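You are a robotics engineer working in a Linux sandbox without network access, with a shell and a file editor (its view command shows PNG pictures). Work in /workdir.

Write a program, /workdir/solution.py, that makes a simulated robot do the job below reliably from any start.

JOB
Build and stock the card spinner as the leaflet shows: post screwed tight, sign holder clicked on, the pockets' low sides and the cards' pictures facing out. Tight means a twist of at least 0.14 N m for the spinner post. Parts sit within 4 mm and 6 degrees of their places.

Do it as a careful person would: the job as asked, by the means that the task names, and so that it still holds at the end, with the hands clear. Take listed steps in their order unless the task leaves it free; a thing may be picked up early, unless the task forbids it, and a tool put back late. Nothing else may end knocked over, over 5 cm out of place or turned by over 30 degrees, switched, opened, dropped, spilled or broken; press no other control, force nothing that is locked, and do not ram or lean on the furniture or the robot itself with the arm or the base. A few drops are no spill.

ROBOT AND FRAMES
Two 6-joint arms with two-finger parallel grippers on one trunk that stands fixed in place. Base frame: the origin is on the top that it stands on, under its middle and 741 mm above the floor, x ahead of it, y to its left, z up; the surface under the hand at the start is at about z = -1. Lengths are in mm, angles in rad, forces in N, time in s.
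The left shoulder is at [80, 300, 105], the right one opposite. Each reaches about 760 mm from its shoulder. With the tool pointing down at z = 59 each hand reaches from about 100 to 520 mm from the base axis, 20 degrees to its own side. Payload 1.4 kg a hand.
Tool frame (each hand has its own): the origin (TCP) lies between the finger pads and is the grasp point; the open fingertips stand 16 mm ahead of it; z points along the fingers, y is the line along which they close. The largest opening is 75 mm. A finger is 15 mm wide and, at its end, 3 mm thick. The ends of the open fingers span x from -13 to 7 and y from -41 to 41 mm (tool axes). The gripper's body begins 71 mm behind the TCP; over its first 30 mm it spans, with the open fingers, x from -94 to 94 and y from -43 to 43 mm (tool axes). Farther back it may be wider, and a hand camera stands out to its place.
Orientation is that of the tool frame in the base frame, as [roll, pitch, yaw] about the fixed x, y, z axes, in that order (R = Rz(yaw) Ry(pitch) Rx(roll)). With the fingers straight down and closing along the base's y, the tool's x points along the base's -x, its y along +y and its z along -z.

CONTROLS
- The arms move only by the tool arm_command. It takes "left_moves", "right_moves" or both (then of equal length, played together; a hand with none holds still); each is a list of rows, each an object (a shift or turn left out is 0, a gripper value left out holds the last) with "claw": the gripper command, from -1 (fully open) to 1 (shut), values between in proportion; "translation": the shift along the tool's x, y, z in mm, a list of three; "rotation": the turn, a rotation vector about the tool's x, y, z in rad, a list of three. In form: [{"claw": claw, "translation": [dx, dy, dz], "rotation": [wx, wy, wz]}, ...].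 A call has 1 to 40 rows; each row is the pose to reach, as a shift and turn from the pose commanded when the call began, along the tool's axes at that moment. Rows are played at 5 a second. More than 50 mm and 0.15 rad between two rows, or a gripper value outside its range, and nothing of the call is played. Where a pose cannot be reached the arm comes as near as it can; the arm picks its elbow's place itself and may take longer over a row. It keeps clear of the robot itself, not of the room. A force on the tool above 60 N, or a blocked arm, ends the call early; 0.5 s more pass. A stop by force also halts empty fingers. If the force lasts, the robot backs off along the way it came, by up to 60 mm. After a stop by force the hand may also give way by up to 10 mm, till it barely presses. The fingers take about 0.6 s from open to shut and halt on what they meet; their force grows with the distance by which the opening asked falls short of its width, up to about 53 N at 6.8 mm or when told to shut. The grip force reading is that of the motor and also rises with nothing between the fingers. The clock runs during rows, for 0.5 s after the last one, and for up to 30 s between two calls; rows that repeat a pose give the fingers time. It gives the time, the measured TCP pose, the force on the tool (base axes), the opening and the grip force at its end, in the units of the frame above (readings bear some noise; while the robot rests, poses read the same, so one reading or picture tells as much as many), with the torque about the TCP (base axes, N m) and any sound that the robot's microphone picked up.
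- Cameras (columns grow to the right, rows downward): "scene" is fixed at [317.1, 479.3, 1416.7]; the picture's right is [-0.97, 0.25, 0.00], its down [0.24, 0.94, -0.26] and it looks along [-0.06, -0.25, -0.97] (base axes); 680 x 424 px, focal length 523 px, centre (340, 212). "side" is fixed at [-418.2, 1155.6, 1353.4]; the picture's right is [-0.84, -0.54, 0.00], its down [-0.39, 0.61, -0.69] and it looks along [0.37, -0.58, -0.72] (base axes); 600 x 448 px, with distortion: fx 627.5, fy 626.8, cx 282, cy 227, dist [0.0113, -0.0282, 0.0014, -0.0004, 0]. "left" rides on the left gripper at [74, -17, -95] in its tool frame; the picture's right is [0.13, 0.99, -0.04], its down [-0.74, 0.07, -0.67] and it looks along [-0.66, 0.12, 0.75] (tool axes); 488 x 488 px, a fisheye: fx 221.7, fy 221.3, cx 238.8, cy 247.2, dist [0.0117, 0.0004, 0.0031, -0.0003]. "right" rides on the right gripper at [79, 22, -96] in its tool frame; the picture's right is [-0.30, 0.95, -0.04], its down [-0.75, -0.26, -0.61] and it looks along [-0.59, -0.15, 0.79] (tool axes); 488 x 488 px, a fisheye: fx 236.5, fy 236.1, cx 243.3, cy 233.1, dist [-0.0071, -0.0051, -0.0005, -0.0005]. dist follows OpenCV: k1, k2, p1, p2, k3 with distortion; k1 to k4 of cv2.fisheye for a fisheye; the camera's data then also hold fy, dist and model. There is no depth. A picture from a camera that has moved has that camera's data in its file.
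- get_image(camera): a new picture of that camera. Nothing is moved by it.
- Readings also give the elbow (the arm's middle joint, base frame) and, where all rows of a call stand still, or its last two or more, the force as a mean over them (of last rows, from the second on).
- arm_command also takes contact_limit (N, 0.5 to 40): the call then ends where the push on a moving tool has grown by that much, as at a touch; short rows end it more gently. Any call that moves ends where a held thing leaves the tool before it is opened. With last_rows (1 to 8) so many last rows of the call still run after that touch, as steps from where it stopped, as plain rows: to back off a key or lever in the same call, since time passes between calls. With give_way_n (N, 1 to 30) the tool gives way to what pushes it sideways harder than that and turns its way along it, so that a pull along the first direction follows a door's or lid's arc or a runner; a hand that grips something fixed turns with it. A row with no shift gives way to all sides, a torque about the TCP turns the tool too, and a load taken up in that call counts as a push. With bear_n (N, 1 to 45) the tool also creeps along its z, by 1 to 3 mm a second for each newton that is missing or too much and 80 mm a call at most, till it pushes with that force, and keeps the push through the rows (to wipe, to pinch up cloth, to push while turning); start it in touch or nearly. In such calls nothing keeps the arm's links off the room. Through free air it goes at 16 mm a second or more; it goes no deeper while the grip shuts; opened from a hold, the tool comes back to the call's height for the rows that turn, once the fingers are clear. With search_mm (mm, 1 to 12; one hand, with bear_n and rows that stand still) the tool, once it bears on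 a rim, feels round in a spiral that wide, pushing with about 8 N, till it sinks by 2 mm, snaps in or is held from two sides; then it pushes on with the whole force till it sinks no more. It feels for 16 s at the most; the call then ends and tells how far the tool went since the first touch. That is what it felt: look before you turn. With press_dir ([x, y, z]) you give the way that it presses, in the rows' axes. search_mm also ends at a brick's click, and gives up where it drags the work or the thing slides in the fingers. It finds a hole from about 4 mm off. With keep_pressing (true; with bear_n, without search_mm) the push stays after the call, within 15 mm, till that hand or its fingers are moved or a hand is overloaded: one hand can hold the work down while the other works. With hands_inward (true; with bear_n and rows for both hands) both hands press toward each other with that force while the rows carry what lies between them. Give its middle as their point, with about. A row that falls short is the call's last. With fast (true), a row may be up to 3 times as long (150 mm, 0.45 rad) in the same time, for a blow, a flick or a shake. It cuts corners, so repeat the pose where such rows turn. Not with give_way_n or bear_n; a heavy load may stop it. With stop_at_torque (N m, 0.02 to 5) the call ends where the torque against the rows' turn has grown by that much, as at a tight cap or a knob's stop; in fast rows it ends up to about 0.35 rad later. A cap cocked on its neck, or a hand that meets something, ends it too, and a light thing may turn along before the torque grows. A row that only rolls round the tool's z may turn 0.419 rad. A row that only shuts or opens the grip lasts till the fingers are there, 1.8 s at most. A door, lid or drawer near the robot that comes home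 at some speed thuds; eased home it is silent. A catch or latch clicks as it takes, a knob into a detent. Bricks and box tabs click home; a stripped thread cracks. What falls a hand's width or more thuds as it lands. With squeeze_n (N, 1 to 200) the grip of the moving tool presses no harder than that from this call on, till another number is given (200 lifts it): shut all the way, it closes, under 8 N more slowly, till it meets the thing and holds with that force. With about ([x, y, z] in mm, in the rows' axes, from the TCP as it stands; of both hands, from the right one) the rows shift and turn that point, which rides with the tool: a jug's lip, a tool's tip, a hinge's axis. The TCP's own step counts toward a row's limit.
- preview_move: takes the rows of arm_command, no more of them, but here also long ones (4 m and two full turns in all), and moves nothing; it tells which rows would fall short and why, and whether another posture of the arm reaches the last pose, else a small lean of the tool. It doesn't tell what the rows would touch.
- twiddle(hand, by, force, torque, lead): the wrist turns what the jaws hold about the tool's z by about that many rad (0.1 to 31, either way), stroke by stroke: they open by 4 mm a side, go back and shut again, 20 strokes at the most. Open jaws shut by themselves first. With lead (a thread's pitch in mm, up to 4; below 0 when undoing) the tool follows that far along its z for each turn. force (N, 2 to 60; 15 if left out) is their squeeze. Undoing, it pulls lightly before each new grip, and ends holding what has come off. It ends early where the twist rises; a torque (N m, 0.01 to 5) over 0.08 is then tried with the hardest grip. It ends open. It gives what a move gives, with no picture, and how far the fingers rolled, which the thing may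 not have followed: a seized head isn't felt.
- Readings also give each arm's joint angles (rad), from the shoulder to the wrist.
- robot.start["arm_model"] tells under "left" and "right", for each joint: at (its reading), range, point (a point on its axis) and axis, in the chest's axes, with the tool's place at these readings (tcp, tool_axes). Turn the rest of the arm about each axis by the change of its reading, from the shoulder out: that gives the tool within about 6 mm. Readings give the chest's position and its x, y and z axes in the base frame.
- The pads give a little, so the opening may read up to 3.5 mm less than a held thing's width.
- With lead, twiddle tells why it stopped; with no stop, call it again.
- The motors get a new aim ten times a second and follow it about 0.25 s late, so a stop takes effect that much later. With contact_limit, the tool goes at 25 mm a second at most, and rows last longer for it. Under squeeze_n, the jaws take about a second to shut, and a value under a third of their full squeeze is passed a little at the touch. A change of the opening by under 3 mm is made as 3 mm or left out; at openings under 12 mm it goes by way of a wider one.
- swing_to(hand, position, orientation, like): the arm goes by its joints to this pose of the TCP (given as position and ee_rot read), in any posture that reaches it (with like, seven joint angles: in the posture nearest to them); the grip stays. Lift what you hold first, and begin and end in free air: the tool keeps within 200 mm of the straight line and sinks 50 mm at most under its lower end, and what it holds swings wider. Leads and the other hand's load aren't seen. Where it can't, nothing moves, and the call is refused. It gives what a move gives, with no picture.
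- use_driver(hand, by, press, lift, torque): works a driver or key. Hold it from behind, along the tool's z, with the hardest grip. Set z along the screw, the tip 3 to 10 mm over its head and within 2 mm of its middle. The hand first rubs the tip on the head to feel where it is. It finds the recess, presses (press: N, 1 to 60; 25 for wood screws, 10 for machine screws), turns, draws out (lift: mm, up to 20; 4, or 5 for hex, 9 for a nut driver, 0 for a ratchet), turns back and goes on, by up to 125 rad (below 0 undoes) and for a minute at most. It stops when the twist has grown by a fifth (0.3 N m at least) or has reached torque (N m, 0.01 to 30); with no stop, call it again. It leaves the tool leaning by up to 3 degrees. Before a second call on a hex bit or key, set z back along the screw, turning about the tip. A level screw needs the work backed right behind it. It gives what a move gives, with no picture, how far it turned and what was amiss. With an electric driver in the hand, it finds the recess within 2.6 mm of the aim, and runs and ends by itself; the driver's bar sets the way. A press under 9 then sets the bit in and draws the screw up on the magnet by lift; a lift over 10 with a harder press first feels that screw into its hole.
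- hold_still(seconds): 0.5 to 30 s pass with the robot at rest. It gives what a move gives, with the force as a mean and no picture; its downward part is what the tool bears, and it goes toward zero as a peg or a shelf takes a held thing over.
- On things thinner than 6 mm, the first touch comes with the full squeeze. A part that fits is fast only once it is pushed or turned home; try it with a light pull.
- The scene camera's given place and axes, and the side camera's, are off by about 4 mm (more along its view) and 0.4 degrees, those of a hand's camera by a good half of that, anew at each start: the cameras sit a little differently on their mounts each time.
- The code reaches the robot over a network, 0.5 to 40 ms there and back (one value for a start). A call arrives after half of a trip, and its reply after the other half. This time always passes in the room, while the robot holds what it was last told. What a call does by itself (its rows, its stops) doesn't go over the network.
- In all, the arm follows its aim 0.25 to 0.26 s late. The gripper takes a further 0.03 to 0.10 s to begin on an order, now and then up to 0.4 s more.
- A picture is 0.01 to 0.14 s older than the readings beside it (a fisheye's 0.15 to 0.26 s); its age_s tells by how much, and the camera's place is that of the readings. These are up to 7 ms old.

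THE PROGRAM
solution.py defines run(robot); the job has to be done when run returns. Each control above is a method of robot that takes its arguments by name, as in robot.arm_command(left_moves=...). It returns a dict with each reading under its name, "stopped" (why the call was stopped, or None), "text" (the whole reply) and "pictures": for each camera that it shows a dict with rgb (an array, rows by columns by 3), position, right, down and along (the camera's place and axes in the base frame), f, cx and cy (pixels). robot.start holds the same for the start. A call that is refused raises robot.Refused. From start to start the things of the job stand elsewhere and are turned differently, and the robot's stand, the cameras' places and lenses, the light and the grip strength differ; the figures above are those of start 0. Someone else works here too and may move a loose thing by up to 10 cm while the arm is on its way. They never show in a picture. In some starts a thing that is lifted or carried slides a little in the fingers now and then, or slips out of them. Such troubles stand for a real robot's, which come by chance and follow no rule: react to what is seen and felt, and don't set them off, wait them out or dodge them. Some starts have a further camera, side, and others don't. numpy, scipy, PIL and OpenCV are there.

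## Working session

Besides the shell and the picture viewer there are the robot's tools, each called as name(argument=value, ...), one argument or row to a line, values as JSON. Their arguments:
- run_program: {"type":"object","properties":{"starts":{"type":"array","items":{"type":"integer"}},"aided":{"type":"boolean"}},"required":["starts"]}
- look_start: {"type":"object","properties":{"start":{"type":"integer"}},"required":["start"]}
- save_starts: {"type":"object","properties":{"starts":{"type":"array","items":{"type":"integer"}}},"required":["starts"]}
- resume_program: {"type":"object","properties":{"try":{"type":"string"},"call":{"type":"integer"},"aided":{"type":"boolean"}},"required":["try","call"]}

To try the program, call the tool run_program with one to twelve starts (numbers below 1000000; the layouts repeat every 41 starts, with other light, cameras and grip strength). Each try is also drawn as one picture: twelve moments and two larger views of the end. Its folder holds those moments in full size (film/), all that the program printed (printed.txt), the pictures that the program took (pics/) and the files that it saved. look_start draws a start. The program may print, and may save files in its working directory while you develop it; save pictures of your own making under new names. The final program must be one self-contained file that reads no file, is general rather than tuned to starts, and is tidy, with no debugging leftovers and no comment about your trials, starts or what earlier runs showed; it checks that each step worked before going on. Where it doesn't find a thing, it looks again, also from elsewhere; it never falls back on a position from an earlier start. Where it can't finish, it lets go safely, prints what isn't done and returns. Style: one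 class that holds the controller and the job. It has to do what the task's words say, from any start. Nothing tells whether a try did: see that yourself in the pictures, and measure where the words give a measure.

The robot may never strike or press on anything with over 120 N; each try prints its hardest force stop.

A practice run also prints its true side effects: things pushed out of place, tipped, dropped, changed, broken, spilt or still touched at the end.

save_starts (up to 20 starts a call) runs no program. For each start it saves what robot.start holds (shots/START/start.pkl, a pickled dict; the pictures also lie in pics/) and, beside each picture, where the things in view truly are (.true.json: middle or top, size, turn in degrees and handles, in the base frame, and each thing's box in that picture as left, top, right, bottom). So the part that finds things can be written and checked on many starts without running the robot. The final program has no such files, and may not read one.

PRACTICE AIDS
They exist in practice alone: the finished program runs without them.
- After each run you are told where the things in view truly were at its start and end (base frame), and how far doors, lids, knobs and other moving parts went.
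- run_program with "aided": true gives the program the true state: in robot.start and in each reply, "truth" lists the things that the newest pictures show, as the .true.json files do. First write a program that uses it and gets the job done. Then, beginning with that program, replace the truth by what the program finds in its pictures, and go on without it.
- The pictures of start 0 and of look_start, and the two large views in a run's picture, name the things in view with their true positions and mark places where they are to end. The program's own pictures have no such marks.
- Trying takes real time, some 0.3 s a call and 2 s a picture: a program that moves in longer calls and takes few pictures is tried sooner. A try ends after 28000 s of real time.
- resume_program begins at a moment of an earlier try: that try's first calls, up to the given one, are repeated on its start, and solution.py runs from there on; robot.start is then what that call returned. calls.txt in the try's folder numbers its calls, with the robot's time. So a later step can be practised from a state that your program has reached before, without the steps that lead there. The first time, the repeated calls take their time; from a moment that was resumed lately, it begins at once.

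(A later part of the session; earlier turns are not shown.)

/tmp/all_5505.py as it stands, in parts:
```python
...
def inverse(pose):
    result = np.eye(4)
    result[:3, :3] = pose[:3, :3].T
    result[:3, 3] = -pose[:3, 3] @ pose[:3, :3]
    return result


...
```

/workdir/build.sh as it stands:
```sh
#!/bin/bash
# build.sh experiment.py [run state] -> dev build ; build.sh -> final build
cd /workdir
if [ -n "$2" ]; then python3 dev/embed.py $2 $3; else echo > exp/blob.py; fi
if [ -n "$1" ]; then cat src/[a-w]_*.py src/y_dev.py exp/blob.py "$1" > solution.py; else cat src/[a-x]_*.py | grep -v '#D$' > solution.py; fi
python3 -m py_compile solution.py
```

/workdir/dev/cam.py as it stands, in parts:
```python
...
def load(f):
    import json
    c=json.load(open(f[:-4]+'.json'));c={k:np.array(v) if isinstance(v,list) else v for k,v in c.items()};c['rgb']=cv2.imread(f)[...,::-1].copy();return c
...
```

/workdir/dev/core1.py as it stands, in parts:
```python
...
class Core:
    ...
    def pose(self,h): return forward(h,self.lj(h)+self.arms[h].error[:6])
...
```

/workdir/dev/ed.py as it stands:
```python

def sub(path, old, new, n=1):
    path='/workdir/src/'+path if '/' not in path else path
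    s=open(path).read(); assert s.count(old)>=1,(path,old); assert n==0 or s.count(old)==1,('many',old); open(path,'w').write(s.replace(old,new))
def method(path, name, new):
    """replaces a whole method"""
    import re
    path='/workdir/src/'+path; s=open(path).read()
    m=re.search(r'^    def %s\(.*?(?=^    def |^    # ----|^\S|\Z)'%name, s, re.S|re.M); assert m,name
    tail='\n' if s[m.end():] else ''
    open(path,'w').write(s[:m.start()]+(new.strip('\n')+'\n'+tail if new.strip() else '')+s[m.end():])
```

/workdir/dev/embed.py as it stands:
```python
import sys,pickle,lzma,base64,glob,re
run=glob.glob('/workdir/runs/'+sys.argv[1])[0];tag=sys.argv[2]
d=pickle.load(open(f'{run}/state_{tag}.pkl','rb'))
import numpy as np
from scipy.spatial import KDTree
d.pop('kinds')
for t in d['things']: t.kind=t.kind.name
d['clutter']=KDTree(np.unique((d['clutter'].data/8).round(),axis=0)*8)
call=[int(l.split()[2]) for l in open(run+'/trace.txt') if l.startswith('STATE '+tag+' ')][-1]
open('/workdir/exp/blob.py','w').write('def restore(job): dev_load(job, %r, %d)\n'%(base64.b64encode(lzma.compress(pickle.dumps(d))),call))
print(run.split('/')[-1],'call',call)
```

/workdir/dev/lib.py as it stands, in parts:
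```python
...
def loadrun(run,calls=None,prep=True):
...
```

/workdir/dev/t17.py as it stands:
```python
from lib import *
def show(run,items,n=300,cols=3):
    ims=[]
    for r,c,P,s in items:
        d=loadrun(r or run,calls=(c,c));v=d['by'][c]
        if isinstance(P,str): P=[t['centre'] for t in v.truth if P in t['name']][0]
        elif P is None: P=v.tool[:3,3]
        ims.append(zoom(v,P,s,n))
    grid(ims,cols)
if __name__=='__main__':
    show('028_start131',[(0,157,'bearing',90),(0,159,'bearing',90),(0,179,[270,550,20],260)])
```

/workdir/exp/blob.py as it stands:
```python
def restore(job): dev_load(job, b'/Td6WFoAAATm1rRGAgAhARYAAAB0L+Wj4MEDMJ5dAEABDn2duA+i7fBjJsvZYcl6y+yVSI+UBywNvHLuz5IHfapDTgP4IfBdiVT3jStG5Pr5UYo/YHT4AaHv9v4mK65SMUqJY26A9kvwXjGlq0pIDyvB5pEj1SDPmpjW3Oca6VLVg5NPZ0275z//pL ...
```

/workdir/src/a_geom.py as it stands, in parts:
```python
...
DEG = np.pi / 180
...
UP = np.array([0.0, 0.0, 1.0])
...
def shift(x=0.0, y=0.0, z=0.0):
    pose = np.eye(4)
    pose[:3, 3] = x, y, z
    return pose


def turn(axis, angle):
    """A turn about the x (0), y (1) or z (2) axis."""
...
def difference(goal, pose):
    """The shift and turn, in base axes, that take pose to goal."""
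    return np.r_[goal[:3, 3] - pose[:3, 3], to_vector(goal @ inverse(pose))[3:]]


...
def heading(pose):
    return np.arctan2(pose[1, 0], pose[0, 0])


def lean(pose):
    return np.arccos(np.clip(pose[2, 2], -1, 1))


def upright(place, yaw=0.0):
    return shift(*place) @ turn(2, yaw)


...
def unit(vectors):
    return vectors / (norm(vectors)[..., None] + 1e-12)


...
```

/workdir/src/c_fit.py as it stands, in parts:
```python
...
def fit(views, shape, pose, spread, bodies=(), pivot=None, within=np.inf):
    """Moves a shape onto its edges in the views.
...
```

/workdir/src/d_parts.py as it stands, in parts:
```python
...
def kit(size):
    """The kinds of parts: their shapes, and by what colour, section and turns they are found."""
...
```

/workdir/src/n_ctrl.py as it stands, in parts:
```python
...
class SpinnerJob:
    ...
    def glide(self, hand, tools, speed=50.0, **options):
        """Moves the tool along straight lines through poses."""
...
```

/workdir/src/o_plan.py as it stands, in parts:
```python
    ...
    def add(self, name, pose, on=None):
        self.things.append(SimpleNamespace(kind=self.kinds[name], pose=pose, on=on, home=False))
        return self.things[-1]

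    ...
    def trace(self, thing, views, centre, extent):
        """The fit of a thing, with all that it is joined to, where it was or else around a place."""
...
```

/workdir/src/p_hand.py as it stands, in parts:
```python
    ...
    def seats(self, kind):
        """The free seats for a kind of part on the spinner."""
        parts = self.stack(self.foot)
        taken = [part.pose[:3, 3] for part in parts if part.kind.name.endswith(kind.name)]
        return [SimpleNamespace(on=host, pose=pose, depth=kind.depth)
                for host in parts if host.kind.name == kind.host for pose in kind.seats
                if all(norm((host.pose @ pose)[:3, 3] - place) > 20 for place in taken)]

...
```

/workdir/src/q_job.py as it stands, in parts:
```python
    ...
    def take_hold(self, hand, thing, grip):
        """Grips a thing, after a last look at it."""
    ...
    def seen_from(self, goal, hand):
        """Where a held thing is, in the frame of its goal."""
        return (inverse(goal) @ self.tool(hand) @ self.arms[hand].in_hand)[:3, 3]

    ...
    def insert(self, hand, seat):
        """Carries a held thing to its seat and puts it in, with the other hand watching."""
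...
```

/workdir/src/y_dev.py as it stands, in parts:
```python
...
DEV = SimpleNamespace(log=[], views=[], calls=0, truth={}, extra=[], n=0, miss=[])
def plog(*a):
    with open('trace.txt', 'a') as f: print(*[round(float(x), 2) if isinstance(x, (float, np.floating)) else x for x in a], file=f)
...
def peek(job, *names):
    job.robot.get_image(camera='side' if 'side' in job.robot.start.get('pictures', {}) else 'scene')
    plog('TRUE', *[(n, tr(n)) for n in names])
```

```bash
cd /workdir && cat dev/seg; grep -v "anchor\|^stack\|route" runs/033_start204/trace.txt | sed 's/np.float64//g; s/[][(),]//g; s/  */ /g; s/ t [0-9.]*//' | cut -c1-140
```

```text
#!/bin/bash
# seg run first_call last_call [width] : trace between two calls
awk -v a=$2 -v b=$3 '/^  [0-9]+ [lr] /{c=$1} c>=a&&c<=b' /workdir/runs/$1/trace.txt | grep -v "File \"\|~~\|^route\|self\.\|job\.\|Traceback\|try: exp\|raise Run" | sed -E 's/np.float64//g; s/\.0([], ])/\1/g; s/\.([] ])/\1/g; s/ t [0-9.]+//; s/glide<//; s/Tz [-0-9.]+ //' | tr -d "()[]'," | sed -E 's/ +/ /g' | cut -c1-${4:-130}
TRUE 'bearing' 247.0 396.0 54.0 -151.0 3
 221 l follow<travel 15 241.4 399.4 88.7 lag -0.5 0.5 1.5 F 0 2 1 Tz -0.05 gap 52.8 0.1
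 settle 0.6 -0.5 -1.7 bias 0. 0. 0.
 225 l glide<take_hold 4 242.7 398.9 71.4 lag 0. 0.5 1.2 F 0 0 0 Tz 0.0 gap 52.8 0.0
 settle -0. -0.1 -1.5 bias 0. 0. 0.
 227 l move_fingers<take_hold 4 242.4 398.8 66.2 lag 0.1 -0.2 0. F -1 1 2 Tz -0.02 gap 33.1 36.0
TRUE 'bearing' 247.0 396.0 54.0 -151.0 3
 229 l glide<glide 4 242.8 398.4 65.9 lag -0.1 0.4 6.7 F 0 0 8 Tz 0.01 gap 33.4 18.0
TRUE 'bearing' 247.0 396.0 54.0 -151.0 3
 231 l glide<glide 13 242.9 398.1 64.1 lag -0.1 0.3 -1.8 F -1 0 0 Tz -0.04 gap 33.1 39.9
TRUE 'bearing' 247.0 396.0 52.0 -152.0 3
ROCK 33.14 0.13 -0.2 31.35
 233 l glide<glide 4 242.8 399. 63.8 lag -0.1 1.1 4.9 F -1 2 7 Tz -0.04 gap 33.4 18.3
TRUE 'bearing' 247.0 396.0 52.0 -151.0 3
 235 l glide<glide 13 242.8 398.9 62.4 lag 0.2 0.5 -1.4 F 0 1 0 Tz -0.06 gap 33.1 40.3
TRUE 'bearing' 247.0 396.0 50.0 -151.0 3
ROCK 31.03 -0.38 0.5 29.64
 237 l glide<glide 4 242.6 399.5 61.8 lag -0.2 1.5 5. F 0 1 10 Tz -0.01 gap 33.4 18.6
TRUE 'bearing' 247.0 396.0 50.0 -151.0 3
 239 l glide<glide 13 242.7 398.4 60.4 lag -0.2 0.4 -1.4 F -2 1 0 Tz -0.03 gap 33.1 40.2
TRUE 'bearing' 247.0 396.0 48.0 -152.0 3
ROCK 29.04 -0.14 -0.09 27.65
 241 l glide<glide 4 242.2 398.5 59.6 lag -0.5 0.2 4.8 F -3 0 9 Tz -0.06 gap 33.4 18.0
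TRUE 'bearing' 247.0 396.0 48.0 -152.0 3
 243 l glide<glide 13 242.7 398.8 59. lag 0. 0.4 -0.6 F 2 1 0 Tz -0.03 gap 33.1 40.1
TRUE 'bearing' 247.0 396.0 46.0 -151.0 3
ROCK 26.83 -0.42 0.31 26.25
 245 l glide<glide 4 242.2 399.1 58. lag -0.7 1.2 5.4 F 0 1 9 Tz -0.06 gap 33.4 17.5
TRUE 'bearing' 247.0 396.0 46.0 -151.0 3
 247 l glide<glide 13 242.4 398.8 56.1 lag -0.2 0.2 -1.9 F -2 0 0 Tz -0.16 gap 33.1 41.0
TRUE 'bearing' 247.0 396.0 44.0 -151.0 3
ROCK 25.22 -0.7 0.27 23.34
 249 l glide<glide 4 242. 399.6 55.2 lag -0.5 0.9 4.2 F -3 1 12 Tz 0.0 gap 33.4 17.7
TRUE 'bearing' 247.0 396.0 43.0 -151.0 3
 251 l glide<glide 13 242.1 398.9 53.1 lag -0.5 0.3 -2.1 F -1 -2 1 Tz -0.11 gap 33.1 39.9
TRUE 'bearing' 247.0 396.0 41.0 -151.0 3
ROCK 22.44 -1.04 0.08 20.36
 253 l glide<glide 4 242. 399.2 52.2 lag -0.9 1.3 4. F -1 2 12 Tz -0.01 gap 33.4 18.0
TRUE 'bearing' 247.0 396.0 41.0 -151.0 3
 255 l glide<glide 2 241.6 399.5 51. lag -1.3 1.6 5.8 F -2 0 12 Tz 0.03 gap 33.4 15.8
TRUE 'bearing' 247.0 396.0 40.0 -151.0 2
 257 l glide<glide 13 242.3 398.8 49.7 lag -0.3 0.2 -1.3 F -1 -2 0 Tz -0.11 gap 33.1 40.5
TRUE 'bearing' 247.0 396.0 38.0 -151.0 2
ROCK 18.23 -0.8 0.22 16.95
HOME -0.8 0.2 17. 10.0
```

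```bash
cd /workdir && for r in 031_start204 028_start131 031_start191 031_start200 031_start186; do echo $r; grep -E "^fit [0-9]+ bearing \[|PECK bearing|MOVE bearing" runs/$r/trace.txt | awk '{ if (length($0)>210) print substr($0,1,30) " ... " substr($0,length($0)-85); else print }' | sed 's/np.float64//g; s/[][(),]//g; s/  */ /g' | head -9; done
```

```text
031_start204
MOVE bearing left 0.01 to foot pitch 0 0. 0. 11. call 107 t 183.5
fit 24 bearing 110 share 0.69 71 d -0.4 0.4 -0.2 -0. -0. 0. err -4.8 1.1 -0.8 tilt 0.0/0
fit 25 bearing 120 122 share 0.55 108 d 0.1 0.6 -0.7 -0. 0.1 0. err -4.3 1.7 -0.1 tilt 0.2/2
fit 26 bearing 120 122 shar ... 0.19 0.2 0.21 108 d 0.1 0.6 -0.7 -0. 0.1 0. err -4.3 1.7 -0.1 tilt 0.2/2
fit 27 bearing 131 133 share 0.54 111 d -0.1 0.2 0.3 -0. -0.1 0. err -4.1 1.1 -0.3 tilt 0.3/2
fit 28 bearing 131 133 shar ... 0.22 0.22 0.24 111 d -0.1 0.2 0.3 -0. -0.1 0. err -4.1 1.1 -0.3 tilt 0.3/2
PECK bearing 0.2 0.6 -0. -0.1 40.9 aim 39.18 mouth 49.07
fit 29 bearing 160 162 share 0.26 121 d -0.2 0.5 -0.2 -0.2 -0.1 0. err -3.5 1.1 -39.7 tilt 0.2/3
fit 30 bearing 160 162 share 0.21 0.17 0.15 0.19 0.33 0.59 0.64 0.64 0.62 0.43 0.27 0.25 0.22 113 d -0.4 0.3 -0.9 0. 0.9 0. err -3.7 1. -0.4 tilt 0.9/3
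028_start131
MOVE bearing left 0.0 to foot pitch 0 0. 0. 11. call 110 t 187.9
fit 20 bearing 113 share 0.68 73 d -0.9 -0.1 -0.3 -0. -0. 0. err -5.3 1.7 0.7 tilt 0.0/0
fit 21 bearing 123 125 share 0.51 114 d 0.2 0.2 0.1 0. 0.6 -0. err -2.1 1.9 -2.5 tilt 0.8/2
fit 22 bearing 131 133 share 0.54 114 d 0. 0.1 1.2 0. -0.3 -0. err -2.3 2.7 -4.7 tilt 0.4/2
PECK bearing -0.1 0.7 -1.1 0.8 39.6 aim 36.63 mouth 46.99
fit 23 bearing 157 159 share 0.3 134 d -1.9 -0.2 -0.5 -0.2 0.2 -0. err -4.2 2.5 -38.3 tilt 0.3/3
031_start191
MOVE bearing left 0.47 to foot pitch 32 0. 0. 11. call 113 t 198.1
fit 24 bearing 116 share 0.72 75 d 1.6 -0.1 -0.1 -0. 0. 0. err -0.2 -2. -2.7 tilt 0.0/0
fit 25 bearing 125 127 share 0.59 119 d 0.3 -0.1 -1.3 0. 0.2 -0. err -1.2 -4. -2.7 tilt 0.4/0
fit 26 bearing 125 127 shar ... 0.18 0.22 0.24 120 d 3. -0.1 2.8 0. 0. -0. err -1.3 -3.9 -2.5 tilt 0.3/0
fit 27 bearing 131 133 share 0.52 118 d 0. 0.2 -0. 0. -0.1 -0. err -0.9 -3. -2.9 tilt 0.4/0
fit 28 bearing 131 133 shar ... 0.18 0.19 0.2 118 d 0. 0.2 -0. 0. -0.1 -0. err -0.9 -3. -2.9 tilt 0.4/0
PECK bearing -0.7 -0.5 1. 1. 40.3 aim 36.29 mouth 46.71
fit 29 bearing 162 164 share 0.56 131 d 0.1 -0.2 0.6 0.7 -0.7 -0. err -0.9 -3.7 -4.5 tilt 1.0/0
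fit 30 bearing 162 164 share 0.48 0.44 0.15 0.19 0.19 0.14 0.14 0.18 0.21 0.14 0.2 0.17 126 d -0. -0.3 -0.2 0.1 -0.1 -0. err -1. -3.7 -0.2 tilt 0.1/0
031_start200
MOVE bearing left 0.36 to foot pitch -8 0. 0. 11. call 107 t 190.7
fit 24 bearing 110 share 0.76 70 d 0.3 -0.7 -0.2 0. 0. 0. err -2.7 -0.6 0.1 tilt 0.0/0
MOVE bearing left 0.43 to foot pitch -8 0. 0. 11. call 156 t 304.5
fit 25 bearing 159 share 0.7 70 d -0. -0. -0.3 0. 0. 0. err -2.5 -1.1 0.6 tilt 0.0/0
fit 26 bearing 169 171 share 0.62 114 d -1.3 0.5 1. 0. 0.5 0. err -3.7 1.1 -0.4 tilt 0.4/0
fit 27 bearing 169 171 shar ... 0.24 0.34 0.38 114 d -1.3 0.5 1. 0. 0.5 0. err -3.7 1.1 -0.4 tilt 0.4/0
fit 28 bearing 175 177 share 0.56 114 d -0.4 0.1 0.2 0. -0. 0. err -3.3 1. -1.2 tilt 0.1/0
fit 29 bearing 175 177 shar ... 0.29 0.34 0.31 118 d -0.4 0.6 0.3 -0. -0.3 -0. err -3.3 3. -5.7 tilt 16.2/0
PECK bearing 0.4 1.0 -0.2 0.5 40.8 aim 40.44 mouth 50.1
031_start186
MOVE bearing right 0.88 to foot pitch 32 0. 0. 11. call 110 t 190.2
fit 24 bearing 113 share 0.6 74 d 1.8 0.3 0.4 0. -0. 0. err -0.1 -2.6 -2.1 tilt 0.0/0
fit 25 bearing 124 126 share 0.48 121 d 0.8 0.4 -1.6 -0. 0. 0. err -2. -2.7 -1.5 tilt 0.9/1
fit 26 bearing 124 126 shar ... 0.2 0.22 0.25 111 d 2.5 0.8 1. -0. -0.3 0. err -2.8 -2.8 0.4 tilt 8.5/1
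fit 27 bearing 130 132 share 0.45 120 d 0.1 0.1 0.1 -0. 0.3 0. err -2.7 -3. -1.4 tilt 0.8/1
fit 28 bearing 130 132 shar ... 0.2 0.23 0.21 111 d -1.1 -0. -0.9 -0. -0.3 0. err -2.7 -3.1 0.3 tilt 8.1/1
PECK bearing 0.5 0.3 0.3 -0.2 42.3 aim 39.81 mouth 49.58
fit 29 bearing 159 161 share 0.42 132 d 0.2 -0.6 0.3 0.2 -0.6 -0. err -2.8 -2.9 -0.9 tilt 0.6/0
fit 30 bearing 159 161 share 0.36 0.34 0.16 0.17 0.21 0.21 0.23 0.24 0.25 0.27 0.47 0.47 0.38 95 d 1.3 -0.6 5. -0.5 0.9 -0. err -1.5 -2.8 58.8 tilt 1.0/0
```

```bash
cd /workdir && cat dev/lib.py | head -70
```

```text
import sys,pickle,time,glob
import os
_s=''.join(open(_f).read() for _f in sorted(glob.glob('/workdir/src/[a-w]_*.py')));_p='/tmp/all_%d.py'%os.getpid();open(_p,'w').write(_s);exec(compile(_s,_p,'exec'))
from cam import grid
np.set_printoptions(precision=2,suppress=True,linewidth=190)
def loadrun(run,calls=None,prep=True):
    run=glob.glob(f'/workdir/runs/{run}')[0]
    d=pickle.load(open(run+'/log.pkl','rb'));V=[];job=d['job']=fakejob(d)
    F=sorted((int(f.split('/')[-1].split('_')[0]),f) for f in glob.glob(run+'/pics/*.png') if 'left' in f or 'right' in f)[-len(d['views']):]
    for v,(_,f) in zip(d['views'],F):
        if calls and not calls[0]<=v['call']<=calls[1]: continue
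        v=SimpleNamespace(**v);v.rgb=cv2.imread(f)[...,::-1].copy()
        if prep: prepare(v)
        v.pose0=v.pose;job.situate(v);v.tool=true_pose(v.hand,v.joints,d['err'][v.hand]);V.append(v)
    d['views']=V;d['by']={v.call:v for v in V}
    return d
def plane(v,o,a,b,w,h,res=0.2,step=10,T=np.eye(4),dots=True):
    """rectified view of the plane o + X a + Y b, Y upward in the picture"""
    X,Y=np.meshgrid(np.arange(w[0],w[1],res),np.arange(h[1],h[0],-res))
    P=np.array(o)+X[...,None]*np.array(a)+Y[...,None]*np.array(b)
    uv=project(v.lens,apply(inverse(v.pose)@T,P)).astype(np.float32)
    im=cv2.remap(v.rgb,uv[...,0],uv[...,1],cv2.INTER_LANCZOS4)
    if dots:
      for y in range(-300,300,step):
        for x in range(-300,300,step):
            cv2.circle(im,(int((x-w[0])/res),int((h[1]-y)/res)),2 if x==y==0 else 1,(255,0,0),-1)
        if y%(2*step)==0: cv2.putText(im,str(y),(0,int((h[1]-y)/res)+4),0,.35,(255,255,0))
    return im
def side(v,o,w,h,**k):
    a=unit(np.cross(np.array(o)-v.pose[:3,3],UP));return plane(v,o,a,UP,w,h,**k)
def zoom(v,P,size,n=300,draw=(),occ=True):
    """upright pinhole view toward P, size mm across, with outlines of (shape,pose) drawn"""
    e=v.pose[:3,3];a=unit(np.array(P)-e);r=unit(np.cross(a,UP));d=np.cross(a,r);D=norm(np.array(P)-e);res=size/n
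    X,Y=np.meshgrid((np.arange(n)-n/2)*res,(np.arange(n)-n/2)*res)
    uv=pixels_of(v,np.array(P)+X[...,None]*r+Y[...,None]*d).astype(np.float32);im=cv2.remap(v.rgb,uv[...,0],uv[...,1],cv2.INTER_LANCZOS4)
    for k,(s,T) in enumerate(draw):
        E=moved(T,outline(s,apply(inverse(T),e)))[:,:3]
        if occ: E=E[in_sight(v,E,list(draw))]
        E=E-e
        for x,y in zip(E@r/(E@a)*D/res+n/2,E@d/(E@a)*D/res+n/2):
            if 0<=x<n-1 and 0<=y<n-1: im[int(y):int(y)+2,int(x):int(x)+2]=[(255,0,0),(0,0,255),(255,255,0)][k%3]
    return im
def recal(V):
    c,n=calibrate(V)
    for v in V:
        prepare(v);v.tool=true_pose(v.hand,v.joints,c[v.hand]);v.pose=v.tool@nudged(v.mount,c[v.hand].mount);v.robot=gripper(v.tool,getattr(v,'gap',75))
    return c,n

def plog(*a): print(*[round(float(x),2) if isinstance(x,(float,np.floating)) else x for x in a])
def fakejob(d,i=-1):
    job=SpinnerJob(SimpleNamespace(start=d['log'][i][4]))
    for h in HANDS: job.arms[h].error=d['err'][h]
    return job
def alltruth(V): return list({(t['name'],tuple(t['centre'])):t for v in V for t in v.truth or [] if 'centre' in t}.values())
def showfit(run,ids,size=None,n=250,cols=4,plain=True,at=None):
    run=glob.glob(f'/workdir/runs/{run}')[0].split('/')[-1];X=pickle.load(open(f'/workdir/runs/{run}/log.pkl','rb'))['extra'];ims=[]
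    for i in ids:
        x=X[i];d=loadrun(run,calls=(min(x['calls']),max(x['calls'])));K=kit(x['size']);s=K[x['name']].shape
        for c in x['calls'][:2]:
            v=d['by'][c];P=apply(x['pose'],s.middle if at is None else at)
            if plain: ims.append(zoom(v,P,size or 3*s.reach,n))
            ims.append(zoom(v,P,size or 3*s.reach,n,draw=[(s,x['pose'])]+[(K[k].shape,p) for k,p in x['others'] if norm(p[:3,3]-P)<170]))
    grid(ims,cols)
def viewfix(v,V):
    """free pose correction of one view against calibrated views"""
    W=[v]+V;M=match_views(W);k=M[0]==0;M=[m[k] for m in M];C=np.array([w.pose for w in W]);x=np.zeros(6);sp=np.r_[5,5,5,.02,.02,.02]
    for tol in np.r_[np.geomspace(.02,.0015,10),[.0015]*5]:
        C[0]=nudged(v.pose,x);m,J=sight_line_misses(C,M);w=tol/(tol**2+m**2/4);J=J[:,:6]*w[:,None];N=J.T@J+np.diag(sp**-2.);x-=np.linalg.solve(N,J.T@(w*m)+x/sp**2)
    return x,np.sqrt(np.diag(np.linalg.inv(N))),int((abs(m)<.003).sum())
def plot(x,y,xr,yr,size=(190,130),title=''):
```

```bash
cd /workdir && cat > dev/t25.py <<'E'
from lib import *
import re
name=sys.argv[1];TN={'bearing':'thrust bearing','holder':'sign holder','turntable':'spinner turntable'}[name]
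for run in sorted(sum([glob.glob(f'/workdir/runs/{r}*') for r in sys.argv[2:]],[])):
    if not os.path.exists(run+'/log.pkl'): continue
    X=pickle.load(open(run+'/log.pkl','rb'))['extra'];seen=set()
    for i,x in enumerate(X):
        if x['name']!=name or len(x['calls'])!=2 or tuple(x['calls']) in seen or x['pivot'] is None: continue
        seen.add(tuple(x['calls']))
        d=loadrun(run.split('/')[-1],calls=(min(x['calls']),max(x['calls'])));K=kit(x['size']);V=[d['by'][c] for c in x['calls']]
        B=[(K[k].shape,p) for k,p in x['others']];s=K[name].shape
        # agree second view on the thing itself
        f=fit(V[1:],s,x['pose'],[1.5]*3+[0]*4,B);V[1].pose=shift(*difference(x['pose'],f.pose)[:3])@V[1].pose
        tt=[t['tilt'] for v in V for t in v.truth or [] if t['name']==TN]
        piv=x['pivot'].copy();y=piv[:3,1];piv[:3,:3]=np.c_[unit(np.cross(y,UP)),y,np.cross(unit(np.cross(y,UP)),y)]
        out=''
        for sp in (.03,.1):
            f=fit(V,s,x['pose'],[1,1,1,sp,sp,0,0],B,piv);out+=' | %s %.1f sh %.2f'%(((f.pose[:3,2]-UP)@piv[:3,:2]/DEG).round(1),lean(f.pose)/DEG,f.share)
        print(run.split('/')[-1],i,'true',tt[:1],'was %.1f'%(lean(x['pose'])/DEG),out,flush=True)
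E
cd dev && python3 t25.py bearing 028 031 2>&1 | tail -50
```

```text
028_start127 21 true [0] was 0.4  | [ 0.3 -0.5] 0.5 sh 0.51 | [ 0.2 -0.7] 0.7 sh 0.52
028_start127 22 true [0] was 0.6  | [0.4 0.1] 0.5 sh 0.47 | [0.5 0.3] 0.5 sh 0.47
028_start131 21 true [2] was 0.8  | [0.2 0.4] 0.5 sh 0.57 | [-0.1  0.9] 0.9 sh 0.57
028_start131 22 true [2] was 0.4  | [-1.1  0.6] 1.2 sh 0.61 | [-1.6  1. ] 1.9 sh 0.63
028_start133 21 true [0] was 1.0  | [ 1.4 -0.2] 1.4 sh 0.51 | [ 1.4 -0.3] 1.4 sh 0.52
028_start133 22 true [1] was 0.5  | [0.7 0.2] 0.7 sh 0.51 | [0.7 0.3] 0.7 sh 0.50
028_start138 21 true [1] was 1.0  | [ 1.5 -0.4] 1.6 sh 0.57 | [ 1.7 -0.8] 1.9 sh 0.57
028_start138 22 true [1] was 0.5  | [ 0.8 -0.5] 0.9 sh 0.54 | [ 0.9 -0.8] 1.2 sh 0.54
028_start145 21 true [1] was 1.6  | [ 1.7 -0.4] 1.7 sh 0.62 | [ 1.7 -0.6] 1.8 sh 0.62
028_start145 22 true [1] was 0.3  | [ 0.2 -0.7] 0.7 sh 0.59 | [ 0.1 -1.1] 1.1 sh 0.60
028_start159 21 true [2] was 0.4  | [ 0.4 -0.1] 0.4 sh 0.57 | [0.5 0.2] 0.5 sh 0.58
028_start159 22 true [2] was 0.4  | [0.5 0.5] 0.7 sh 0.55 | [0.5 1.2] 1.3 sh 0.55
028_start169 21 true [1] was 2.0  | [ 1.8 -0.8] 2.0 sh 0.58 | [ 1.8 -1. ] 2.0 sh 0.58
028_start169 22 true [1] was 0.4  | [ 0.2 -0.7] 0.7 sh 0.56 | [ 0.1 -1. ] 1.0 sh 0.56
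031_start168 25 true [0] was 0.2  | [0.  0.5] 0.5 sh 0.60 | [0.  0.8] 0.8 sh 0.60
031_start168 27 true [1] was 0.5  | [-0.6 -0.1] 0.7 sh 0.58 | [-0.7 -0.1] 0.7 sh 0.58
031_start186 25 true [1] was 0.9  | [ 0.8 -0. ] 0.8 sh 0.50 | [ 0.9 -0.1] 0.9 sh 0.51
031_start186 27 true [1] was 0.8  | [ 0.9 -0.2] 0.9 sh 0.45 | [ 0.9 -0.2] 1.0 sh 0.45
031_start191 25 true [0] was 0.4  | [0.4 0.3] 0.5 sh 0.60 | [0.4 0.4] 0.5 sh 0.60
031_start191 27 true [0] was 0.4  | [-0.4  0.5] 0.6 sh 0.57 | [-0.5  0.7] 0.9 sh 0.57
031_start192 25 true [0] was 0.2  | [0.  0.8] 0.8 sh 0.56 | [0.1 1.1] 1.1 sh 0.56
031_start192 27 true [0] was 0.4  | [0.3 0.3] 0.4 sh 0.51 | [0.2 0.2] 0.3 sh 0.50
031_start200 26 true [0] was 0.4  | [0.5 0.5] 0.8 sh 0.63 | [0.6 2. ] 2.1 sh 0.64
031_start200 28 true [0] was 0.1  | [-0.   0.6] 0.6 sh 0.63 | [-0.5  1.4] 1.5 sh 0.62
031_start204 25 true [2] was 0.2  | [-0.3 -0.8] 0.9 sh 0.56 | [-0.  -2.6] 2.6 sh 0.58
031_start204 27 true [2] was 0.3  | [-0.8 -0.5] 0.9 sh 0.52 | [-1.  -0.6] 1.2 sh 0.51
```

```bash
cd /workdir && cat > exp/e11.py <<'E'
def experiment(job):
    restore(job); b = job.bearing; h = 'left'; arm = job.arms[h]
    job.take_hold(h, b, inverse(arm.in_hand)); peek(job, 'bearing'); plog([t for t in DEV.truth if 'bearing' in t['name']])
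    goal = upright((job.foot.pose @ b.kind.seats[0])[:3, 3], heading(b.pose)); grip = inverse(arm.in_hand)
    for sq in (8, 5, 3):
        height = job.seen_from(goal, h)[2]
        for a in (12, -12, 0):
            job.glide(h, [goal @ shift(z=height + 1) @ turn(2, a * DEG) @ grip], squeeze_n=sq); peek(job, 'bearing')
        job.glide(h, [goal @ shift(z=height - 4) @ grip], 20, squeeze_n=sq); peek(job, 'bearing')
E
./build.sh exp/e11.py 031_start204 bearing1; cat > dev/cl <<'E'
#!/bin/bash
# cl run [width] : cleaned trace
grep -v "anchor\|^stack\|^route\|File \"\|~~" /workdir/runs/$1/trace.txt | sed -E 's/np.float64//g; s/\.0([], ])/\1/g; s/\.([] ])/\1/g; s/ t [0-9.]+//; s/glide<//' | tr -d "()[]'," | sed -E 's/ +/ /g' | cut -c1-${2:-140}
E
chmod +x dev/cl
```

```text
031_start204 call 219
```

resume_program(
  try="031_start204",
  call=219,
  aided=true,
)

```text
start 204: the program ran to its end; ended at 392 s after 33 calls; force stops 0; side effects: sp bearing is still touched; picture: runs/034_start204/film.png
truly, at the start (base frame, mm): thrust bearing middle [49.0, 505.0, 8.0], turned -131.0 degrees; spinner turntable middle [70.0, 656.0, 21.0], turned 165.0 degrees; oval sign middle [194.0, 572.0, 33.0], turned -59.0 degrees; card pocket middle [146.0, 147.0, 35.0], turned 106.0 degrees; sleeved greeting middle [178.0, 47.0, 66.0], turned -74.0 degrees; card pocket middle [188.0, 158.0, 35.0], turned 106.0 degrees; sleeved greeting middle [219.0, 59.0, 66.0], turned -74.0 degrees; card pocket middle [229.0, 170.0, 35.0], turned -73.0 degrees; sleeved greeting middle [261.0, 70.0, 66.0], turned -74.0 degrees; card pocket middle [270.0, 182.0, 35.0], turned 106.0 degrees; sleeved greeting middle [302.0, 82.0, 66.0], turned -74.0 degrees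; card pocket middle [312.0, 194.0, 35.0], turned 106.0 degrees; sleeved greeting middle [343.0, 94.0, 66.0], turned -74.0 degrees; spinner post middle [123.0, 553.0, 57.0], turned 46.0 degrees; sign holder middle [97.0, 524.0, 17.0], turned 11.0 degrees; card spinner leaflet middle [446.0, 366.0, 128.0], turned -82.0 degrees
truly, at the end (base frame, mm): thrust bearing middle [247.0, 396.0, 47.0], turned -152.0 degrees; spinner turntable middle [70.0, 656.0, 21.0], turned 165.0 degrees; oval sign middle [194.0, 572.0, 33.0], turned -59.0 degrees; card pocket middle [146.0, 147.0, 35.0], turned 106.0 degrees; sleeved greeting middle [178.0, 47.0, 66.0], turned -74.0 degrees; card pocket middle [188.0, 158.0, 35.0], turned 106.0 degrees; sleeved greeting middle [219.0, 59.0, 66.0], turned -74.0 degrees; card pocket middle [229.0, 170.0, 35.0], turned -73.0 degrees; sleeved greeting middle [261.0, 70.0, 66.0], turned -74.0 degrees; card pocket middle [270.0, 182.0, 35.0], turned 106.0 degrees; sleeved greeting middle [302.0, 82.0, 66.0], turned -74.0 degrees; card pocket middle [312.0, 194.0, 35.0], turned 106.0 degrees; sleeved greeting middle [343.0, 94.0, 66.0], turned -74.0 degrees; spinner post middle [123.0, 553.0, 57.0], turned 46.0 degrees; sign holder middle [97.0, 524.0, 17.0], turned 11.0 degrees; spinner foot middle [247.0, 396.0, 35.0], turned -109.0 degrees
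```

```bash
cd /workdir && dev/cl $(ls runs | tail -1) 260 | tail -n +5
```

```text
 227 l move_fingers<take_hold 4 242.6 398.5 64.8 lag 0.5 0.5 0.6 F 1 -1 0 Tz 0.01 gap 33.4 36.1
TRUE bearing 247 396 54 -151 3
{name: thrust bearing centre: 247 396 54 size: 35 35 9 yaw: -151 tilt: 3 foot_top_z: 48 59}
 229 l experiment 5 242.1 398 62.9 lag 0.1 0.5 -0.9 F 0 0 0 Tz -0.02 gap 33.8 10.6
TRUE bearing 247 396 52 -139 3
 231 l experiment 7 243.1 397.9 62.5 lag 0.5 0.3 -1.4 F 0 1 0 Tz -0.01 gap 33.8 11.5
TRUE bearing 247 396 51 -162 2
 233 l experiment 5 243.1 398.5 62.7 lag 0.8 0.9 -1.2 F 3 2 -1 Tz -0.09 gap 33.8 11
TRUE bearing 247 396 51 -151 2
 235 l experiment 2 242.9 398.7 62.3 lag 0.9 0.7 3.5 F -1 0 2 Tz -0.01 gap 33.8 11.3
TRUE bearing 247 396 51 -151 2
 237 l experiment 5 241.9 399.6 60.1 lag 0.2 1.6 -1.2 F 0 0 0 Tz 0.02 gap 33.8 5.9
TRUE bearing 247 396 49 -140 3
 239 l experiment 7 242.7 398.4 60.6 lag 0.2 0.5 -0.7 F -1 0 0 Tz 0.02 gap 33.8 6
TRUE bearing 247 396 49 -163 3
 241 l experiment 5 242.4 398.7 60.6 lag 0 1.2 -0.7 F 1 3 0 Tz -0.1 gap 33.8 5.8
TRUE bearing 247 396 50 -152 3
 243 l experiment 2 242.7 398.6 60.1 lag 0.4 1 3.8 F 1 1 3 Tz 0.01 gap 33.8 6.4
TRUE bearing 247 396 50 -152 3
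 245 l experiment 5 241.9 399.4 57.7 lag 0.1 1.6 -1.4 F 1 1 1 Tz -0.01 gap 33.8 5.4
TRUE bearing 247 396 47 -139 3
 247 l experiment 7 242.4 398.8 58.1 lag 0.2 0.3 -1 F 0 0 0 Tz 0 gap 33.8 5.8
TRUE bearing 247 395 47 -161 3
 249 l experiment 5 242.9 399.1 57.4 lag 0.6 1.5 -1.7 F 1 0 0 Tz -0.03 gap 33.8 6.3
TRUE bearing 247 396 47 -152 3
 251 l experiment 2 242.8 398.8 56.9 lag 0.5 1.2 2.8 F -1 2 3 Tz -0.07 gap 33.8 6.4
TRUE bearing 247 396 47 -152 3
```

```bash
cd /workdir && python3 - <<'E'
import sys; sys.path.insert(0,'/workdir/dev')
from ed import *
method('q_job.py','slide_home','''    def work_down(self, hand, goal):
        """Takes a lightly held ring down the spindle. Where it jams, it is leaned another way."""
        arm, jams = self.arms[hand], 0
        height, grip = self.seen_from(goal, hand)[2], inverse(arm.in_hand)
        while height > 5 and jams < 16:
            lean = turn(2, 2.4 * jams) @ turn(1, 3 * DEG * (jams > 0)) @ turn(2, -2.4 * jams)
            self.glide(hand, [goal @ shift(z=height - 6) @ lean @ grip], 20, squeeze_n=12)
            before, height = height, self.seen_from(goal, hand)[2]
            jams += before - height < 2.5
            if before - height < 2.5: plog('ROCK', jams, self.seen_from(goal, hand))  #D

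    def slide_home(self, hand, goal):
        """Pushes a thing that is in the mouth of its seat down to its goal; tells whether it got there."""
        arm = self.arms[hand]
        if arm.held.kind.on_spindle:
            self.work_down(hand, goal)
        height, press = self.seen_from(goal, hand)[2], -arm.load
        while press < 9:
            self.glide(hand, [goal @ shift(z=max(height - 7, -2)) @ inverse(arm.in_hand)], 20, press=press)
            before, height = height, self.seen_from(goal, hand)[2]
            if height < 2.5 and press > 2:
                break
            press += 2.5 * (before - height < 2 or height < 2.5)
        plog('HOME', self.seen_from(goal, hand).round(1), press)  #D
        return height < 3 + 2 * (arm.held is self.holder)
''')
E
cat > exp/e11.py <<'E'
def experiment(job):
    restore(job); b = job.bearing; h = 'left'; arm = job.arms[h]
    job.take_hold(h, b, inverse(arm.in_hand)); peek(job, 'bearing')
    goal = upright((job.foot.pose @ b.kind.seats[0])[:3, 3], heading(b.pose))
    g = job.glide
    def glide(*a, **k):
        r = g(*a, **k); peek(job, 'bearing'); return r
    job.glide = glide
    job.slide_home(h, goal)
E
./build.sh exp/e11.py 031_start204 bearing1
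```

```text
031_start204 call 219
```

resume_program(
  try="031_start204",
  call=219,
  aided=true,
)

```text
start 204: the program ran to its end; ended at 393 s after 50 calls; force stops 0; side effects: sp bearing is still touched; picture: runs/035_start204/film.png
truly, at the start (base frame, mm): thrust bearing middle [49.0, 505.0, 8.0], turned -131.0 degrees; spinner turntable middle [70.0, 656.0, 21.0], turned 165.0 degrees; oval sign middle [194.0, 572.0, 33.0], turned -59.0 degrees; card pocket middle [146.0, 147.0, 35.0], turned 106.0 degrees; sleeved greeting middle [178.0, 47.0, 66.0], turned -74.0 degrees; card pocket middle [188.0, 158.0, 35.0], turned 106.0 degrees; sleeved greeting middle [219.0, 59.0, 66.0], turned -74.0 degrees; card pocket middle [229.0, 170.0, 35.0], turned -73.0 degrees; sleeved greeting middle [261.0, 70.0, 66.0], turned -74.0 degrees; card pocket middle [270.0, 182.0, 35.0], turned 106.0 degrees; sleeved greeting middle [302.0, 82.0, 66.0], turned -74.0 degrees; card pocket middle [312.0, 194.0, 35.0], turned 106.0 degrees; sleeved greeting middle [343.0, 94.0, 66.0], turned -74.0 degrees; spinner post middle [123.0, 553.0, 57.0], turned 46.0 degrees; sign holder middle [97.0, 524.0, 17.0], turned 11.0 degrees; card spinner leaflet middle [446.0, 366.0, 128.0], turned -82.0 degrees
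truly, at the end (base frame, mm): thrust bearing middle [247.0, 396.0, 49.0], turned -151.0 degrees; spinner turntable middle [70.0, 656.0, 21.0], turned 165.0 degrees; oval sign middle [194.0, 572.0, 33.0], turned -59.0 degrees; card pocket middle [146.0, 147.0, 35.0], turned 106.0 degrees; sleeved greeting middle [178.0, 47.0, 66.0], turned -74.0 degrees; card pocket middle [188.0, 158.0, 35.0], turned 106.0 degrees; sleeved greeting middle [219.0, 59.0, 66.0], turned -74.0 degrees; card pocket middle [229.0, 170.0, 35.0], turned -73.0 degrees; sleeved greeting middle [261.0, 70.0, 66.0], turned -74.0 degrees; card pocket middle [270.0, 182.0, 35.0], turned 106.0 degrees; sleeved greeting middle [302.0, 82.0, 66.0], turned -74.0 degrees; card pocket middle [312.0, 194.0, 35.0], turned 106.0 degrees; sleeved greeting middle [343.0, 94.0, 66.0], turned -74.0 degrees; spinner post middle [123.0, 553.0, 57.0], turned 46.0 degrees; sign holder middle [97.0, 524.0, 17.0], turned 11.0 degrees; spinner foot middle [247.0, 396.0, 35.0], turned -109.0 degrees
```

```bash
cd /workdir && dev/cl $(ls runs | tail -1) 260 | tail -n +5
```

```text
 226 l move_fingers<take_hold 4 242.9 398.8 66.9 lag 0.5 -0.1 0.8 F 0 1 2 Tz 0 gap 33.4 36.5
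TRUE bearing 247 396 54 -151 3
 228 l glide 4 243.1 398.5 66.6 lag -0 0.8 5.7 F 0 0 5 Tz 0.04 gap 33.8 13.2
TRUE bearing 247 396 54 -151 3
ROCK 1 -0.24 0.55 33.12
 230 l glide 2 242.4 399.1 66.1 lag -0.4 0.5 5.6 F -2 -2 4 Tz 0.08 gap 33.8 12.4
TRUE bearing 247 396 53 -151 3
ROCK 2 -0.24 0.08 32.7 
 232 l glide 2 242.5 398.2 65.8 lag 0.3 0.7 5.6 F -1 3 4 Tz -0.01 gap 33.8 13.4
TRUE bearing 247 396 53 -151 5
ROCK 3 -0.56 0.87 32.28
 234 l glide 2 243.4 398.5 65.5 lag -0.4 0.1 5.8 F -4 0 5 Tz 0 gap 33.8 12.7
TRUE bearing 247 396 53 -151 5
ROCK 4 -0.44 0.12 32.02
 236 l glide 2 242.5 398.8 65.1 lag 0.3 0.9 5.7 F 1 1 7 Tz -0.02 gap 33.8 13.5
TRUE bearing 247 396 53 -151 2
ROCK 5 0.05 0.71 31.64
 238 l glide 2 242.9 398.4 64.6 lag -0.2 0.9 5.5 F -4 1 5 Tz 0.01 gap 33.8 12.6
TRUE bearing 247 396 53 -151 2
ROCK 6 -0.91 0.94 31.07
 240 l glide 2 243.4 399 64.2 lag 0.1 0.5 5.7 F -2 -2 5 Tz 0.01 gap 33.8 13
TRUE bearing 247 396 52 -151 2
ROCK 7 0.13 0.36 30.76
 242 l glide 2 242.3 398.7 64.1 lag 0.5 0.8 5.9 F -1 3 6 Tz 0.03 gap 33.4 13
TRUE bearing 247 396 52 -151 3
ROCK 8 -0.4 1.24 30.63
 244 l glide 2 243.4 398.6 63.5 lag -0.2 0.3 5.5 F -4 -1 3 Tz -0.04 gap 33.8 12.5
TRUE bearing 247 396 52 -151 2
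ROCK 9 -0.74 0.42 30.03
 246 l glide 2 242.9 399.1 63.1 lag 0.5 0.7 5.7 F 0 0 5 Tz 0 gap 33.8 12.8
TRUE bearing 247 396 52 -151 1
ROCK 10 0.24 0.56 29.69
 248 l glide 2 242.8 398.6 62.6 lag 0.2 1.2 5.4 F -2 2 7 Tz -0.05 gap 33.8 13.1
TRUE bearing 247 396 51 -151 3
ROCK 11 -0.82 1.23 29.02
 250 l glide 2 243.5 398.9 62.1 lag -0.4 0.6 5.6 F -2 -3 5 Tz 0.03 gap 33.4 13
TRUE bearing 247 396 51 -151 3
ROCK 12 -0.39 0.26 28.62
 252 l glide 2 242.5 398.8 61.9 lag 0.4 1.2 5.8 F 1 1 7 Tz 0.05 gap 33.8 12.6
TRUE bearing 247 396 51 -151 2
ROCK 13 0.04 1.03 28.43
 254 l glide 2 243.3 398.3 61.2 lag -0.1 0.6 5.4 F -4 1 5 Tz -0.09 gap 33.8 12.7
TRUE bearing 247 396 51 -151 2
ROCK 14 -0.62 0.79 27.7 
 256 l glide 2 243 399.2 60.7 lag -0 0.6 5.7 F 1 -2 2 Tz 0.04 gap 33.8 12.7
TRUE bearing 248 396 51 -151 1
ROCK 15 0 0.45 27.32
 258 l glide 2 242.6 398.6 60.3 lag 0.5 1 5.5 F -2 1 5 Tz -0.03 gap 33.4 12.6
TRUE bearing 248 396 50 -151 3
ROCK 16 -0.42 1.28 26.76
 260 l glide 2 242.8 398.7 59.9 lag -0 0.6 6.7 F -3 0 8 Tz 0.01 gap 33.4 13.1
TRUE bearing 247 396 50 -151 2
 262 l glide 2 242.7 398.8 59.6 lag -0.3 1.2 6.8 F 0 0 7 Tz 0.02 gap 33.4 12.5
TRUE bearing 247 396 50 -151 2
 264 l glide 2 242.7 399.1 58.5 lag -0.4 1.5 6 F 0 0 10 Tz 0.06 gap 33.4 12.8
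TRUE bearing 247 396 50 -151 2
 266 l glide 2 242.5 399.2 53.7 lag -0.6 1.5 2.3 F -1 1 10 Tz 0.01 gap 33.8 13.7
TRUE bearing 247 396 49 -150 1
 268 l glide 2 242.3 399.6 53.2 lag -0.7 2 6.5 F 0 -1 12 Tz -0.02 gap 33.4 12.4
TRUE bearing 247 396 49 -151 1
HOME -1.5 1.3 19.7 10.0
```

```bash
cd /workdir && cat > exp/e11.py <<'E'
def experiment(job):
    restore(job); b = job.bearing; h = 'left'; arm = job.arms[h]
    job.take_hold(h, b, inverse(arm.in_hand)); peek(job, 'bearing')
    goal = upright((job.foot.pose @ b.kind.seats[0])[:3, 3], heading(b.pose)); grip = inverse(arm.in_hand)
    for z in (37, 41, 45, 49, 53, 57, 53, 49, 45, 41, 37, 33, 29, 25, 21, 17, 13, 9, 5, 1):
        job.glide(h, [goal @ shift(z=z) @ grip], 20)
        plog(z, job.seen_from(goal, h), job.reply[h + '_force'], job.reply[h + '_torque'])
        if z in (57, 41, 21, 1): peek(job, 'bearing')
E
./build.sh exp/e11.py 031_start204 bearing1; cd dev; rm -f v.png; python3 -c "
from t17 import *
show('031_start204',[(0,215,'thrust bearing',70),(0,217,'thrust bearing',70),(0,110,'thrust bearing',70)])" 2>&1 | tail -3
```

```text
031_start204 call 219
```

resume_program(
  try="031_start204",
  call=219,
  aided=true,
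)

```text
start 204: the program ran to its end; ended at 391 s after 33 calls; force stops 0; side effects: sp bearing is still touched; picture: runs/036_start204/film.png
truly, at the start (base frame, mm): thrust bearing middle [49.0, 505.0, 8.0], turned -131.0 degrees; spinner turntable middle [70.0, 656.0, 21.0], turned 165.0 degrees; oval sign middle [194.0, 572.0, 33.0], turned -59.0 degrees; card pocket middle [146.0, 147.0, 35.0], turned 106.0 degrees; sleeved greeting middle [178.0, 47.0, 66.0], turned -74.0 degrees; card pocket middle [188.0, 158.0, 35.0], turned 106.0 degrees; sleeved greeting middle [219.0, 59.0, 66.0], turned -74.0 degrees; card pocket middle [229.0, 170.0, 35.0], turned -73.0 degrees; sleeved greeting middle [261.0, 70.0, 66.0], turned -74.0 degrees; card pocket middle [270.0, 182.0, 35.0], turned 106.0 degrees; sleeved greeting middle [302.0, 82.0, 66.0], turned -74.0 degrees; card pocket middle [312.0, 194.0, 35.0], turned 106.0 degrees; sleeved greeting middle [343.0, 94.0, 66.0], turned -74.0 degrees; spinner post middle [123.0, 553.0, 57.0], turned 46.0 degrees; sign holder middle [97.0, 524.0, 17.0], turned 11.0 degrees; card spinner leaflet middle [446.0, 366.0, 128.0], turned -82.0 degrees
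truly, at the end (base frame, mm): thrust bearing middle [247.0, 396.0, 67.0], turned -151.0 degrees; spinner turntable middle [70.0, 656.0, 21.0], turned 165.0 degrees; oval sign middle [194.0, 572.0, 33.0], turned -59.0 degrees; card pocket middle [146.0, 147.0, 35.0], turned 106.0 degrees; sleeved greeting middle [178.0, 47.0, 66.0], turned -74.0 degrees; card pocket middle [188.0, 158.0, 35.0], turned 106.0 degrees; sleeved greeting middle [219.0, 59.0, 66.0], turned -74.0 degrees; card pocket middle [229.0, 170.0, 35.0], turned -73.0 degrees; sleeved greeting middle [261.0, 70.0, 66.0], turned -74.0 degrees; card pocket middle [270.0, 182.0, 35.0], turned 106.0 degrees; sleeved greeting middle [302.0, 82.0, 66.0], turned -74.0 degrees; card pocket middle [312.0, 194.0, 35.0], turned 106.0 degrees; sleeved greeting middle [343.0, 94.0, 66.0], turned -74.0 degrees; spinner post middle [123.0, 553.0, 57.0], turned 46.0 degrees; sign holder middle [97.0, 524.0, 17.0], turned 11.0 degrees; spinner foot middle [243.0, 395.0, 35.0], turned -109.0 degrees
```

```bash
cd /workdir && dev/cl $(ls runs | tail -1) 260 | tail -n +5 | grep -v experiment
```

```text
 226 l move_fingers<take_hold 4 242.5 398.8 67.3 lag 0.1 -0 1.2 F 0 0 0 Tz -0.01 gap 33.1 36.6
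TRUE bearing 247 396 54 -151 3
37 -0.55 0.06 33.65 0.9 1.7 -1.5 -0.05 0.02 0
41 -0.96 -0.33 33.85 1.7 -0.7 -5.1 0.01 0 0.01
TRUE bearing 247 396 54 -151 3
45 -1.23 -1.13 35.55 -0.1 0.4 -6.6 -0.02 -0.07 0.02
49 -1.62 -0.78 41.44 -0.4 0.3 -8.2 0 -0.07 0.03
53 -3.94 -3.7 41.47 -0.1 -1.7 -8.8 -0.01 -0.05 0.02
57 -2.49 0.58 52.53 -1.4 0 -2.6 0.12 -0.01 0
TRUE bearing 246 398 72 -151 4
53 -2.67 0.65 51.72 1 0.1 -0.4 0.04 0.02 0.02
49 -2.78 0.23 48.22 -0.2 1.3 0.5 0.02 0.06 0.01
45 -2.65 0.4 47.41 0.6 -0.2 3 0.05 0.08 0.01
41 -2.23 0.61 47.1 0.7 0.3 9 -0.05 0.16 0.03
TRUE bearing 246 397 67 -151 3
37 -1.51 0.33 46.79 -0.1 0.2 9.8 -0.05 0.15 -0.05
33 0.13 0.61 46.8 -4.2 0.2 12.2 0 0.1 0.02
29 -0.11 0.96 45.29 -1.7 1 17.2 -0.05 0.2 0.02
25 -1.02 0.9 44.16 -0.4 1.5 18.2 -0.08 0.22 -0.04
21 -0.49 1.09 42.36 -4.1 1 17.6 -0.12 0.18 -0.03
TRUE bearing 247 396 67 -151 0
17 -0.44 1.01 38.77 -4.4 0 18.2 -0.12 0.13 -0.02
13 -0.25 0.72 35.18 -4.6 2.1 20.1 -0.05 0.17 -0.05
9 -0.17 0.87 34.08 -3.8 1 23 -0.01 0.15 0.03
5 -0.63 -0.86 32.29 -6.6 2.9 26.4 -0.05 0.19 -0.03
1 -0.63 -1.09 31.48 -7.6 1.9 30 0.04 0.21 -0.02
TRUE bearing 247 396 67 -151 2
```

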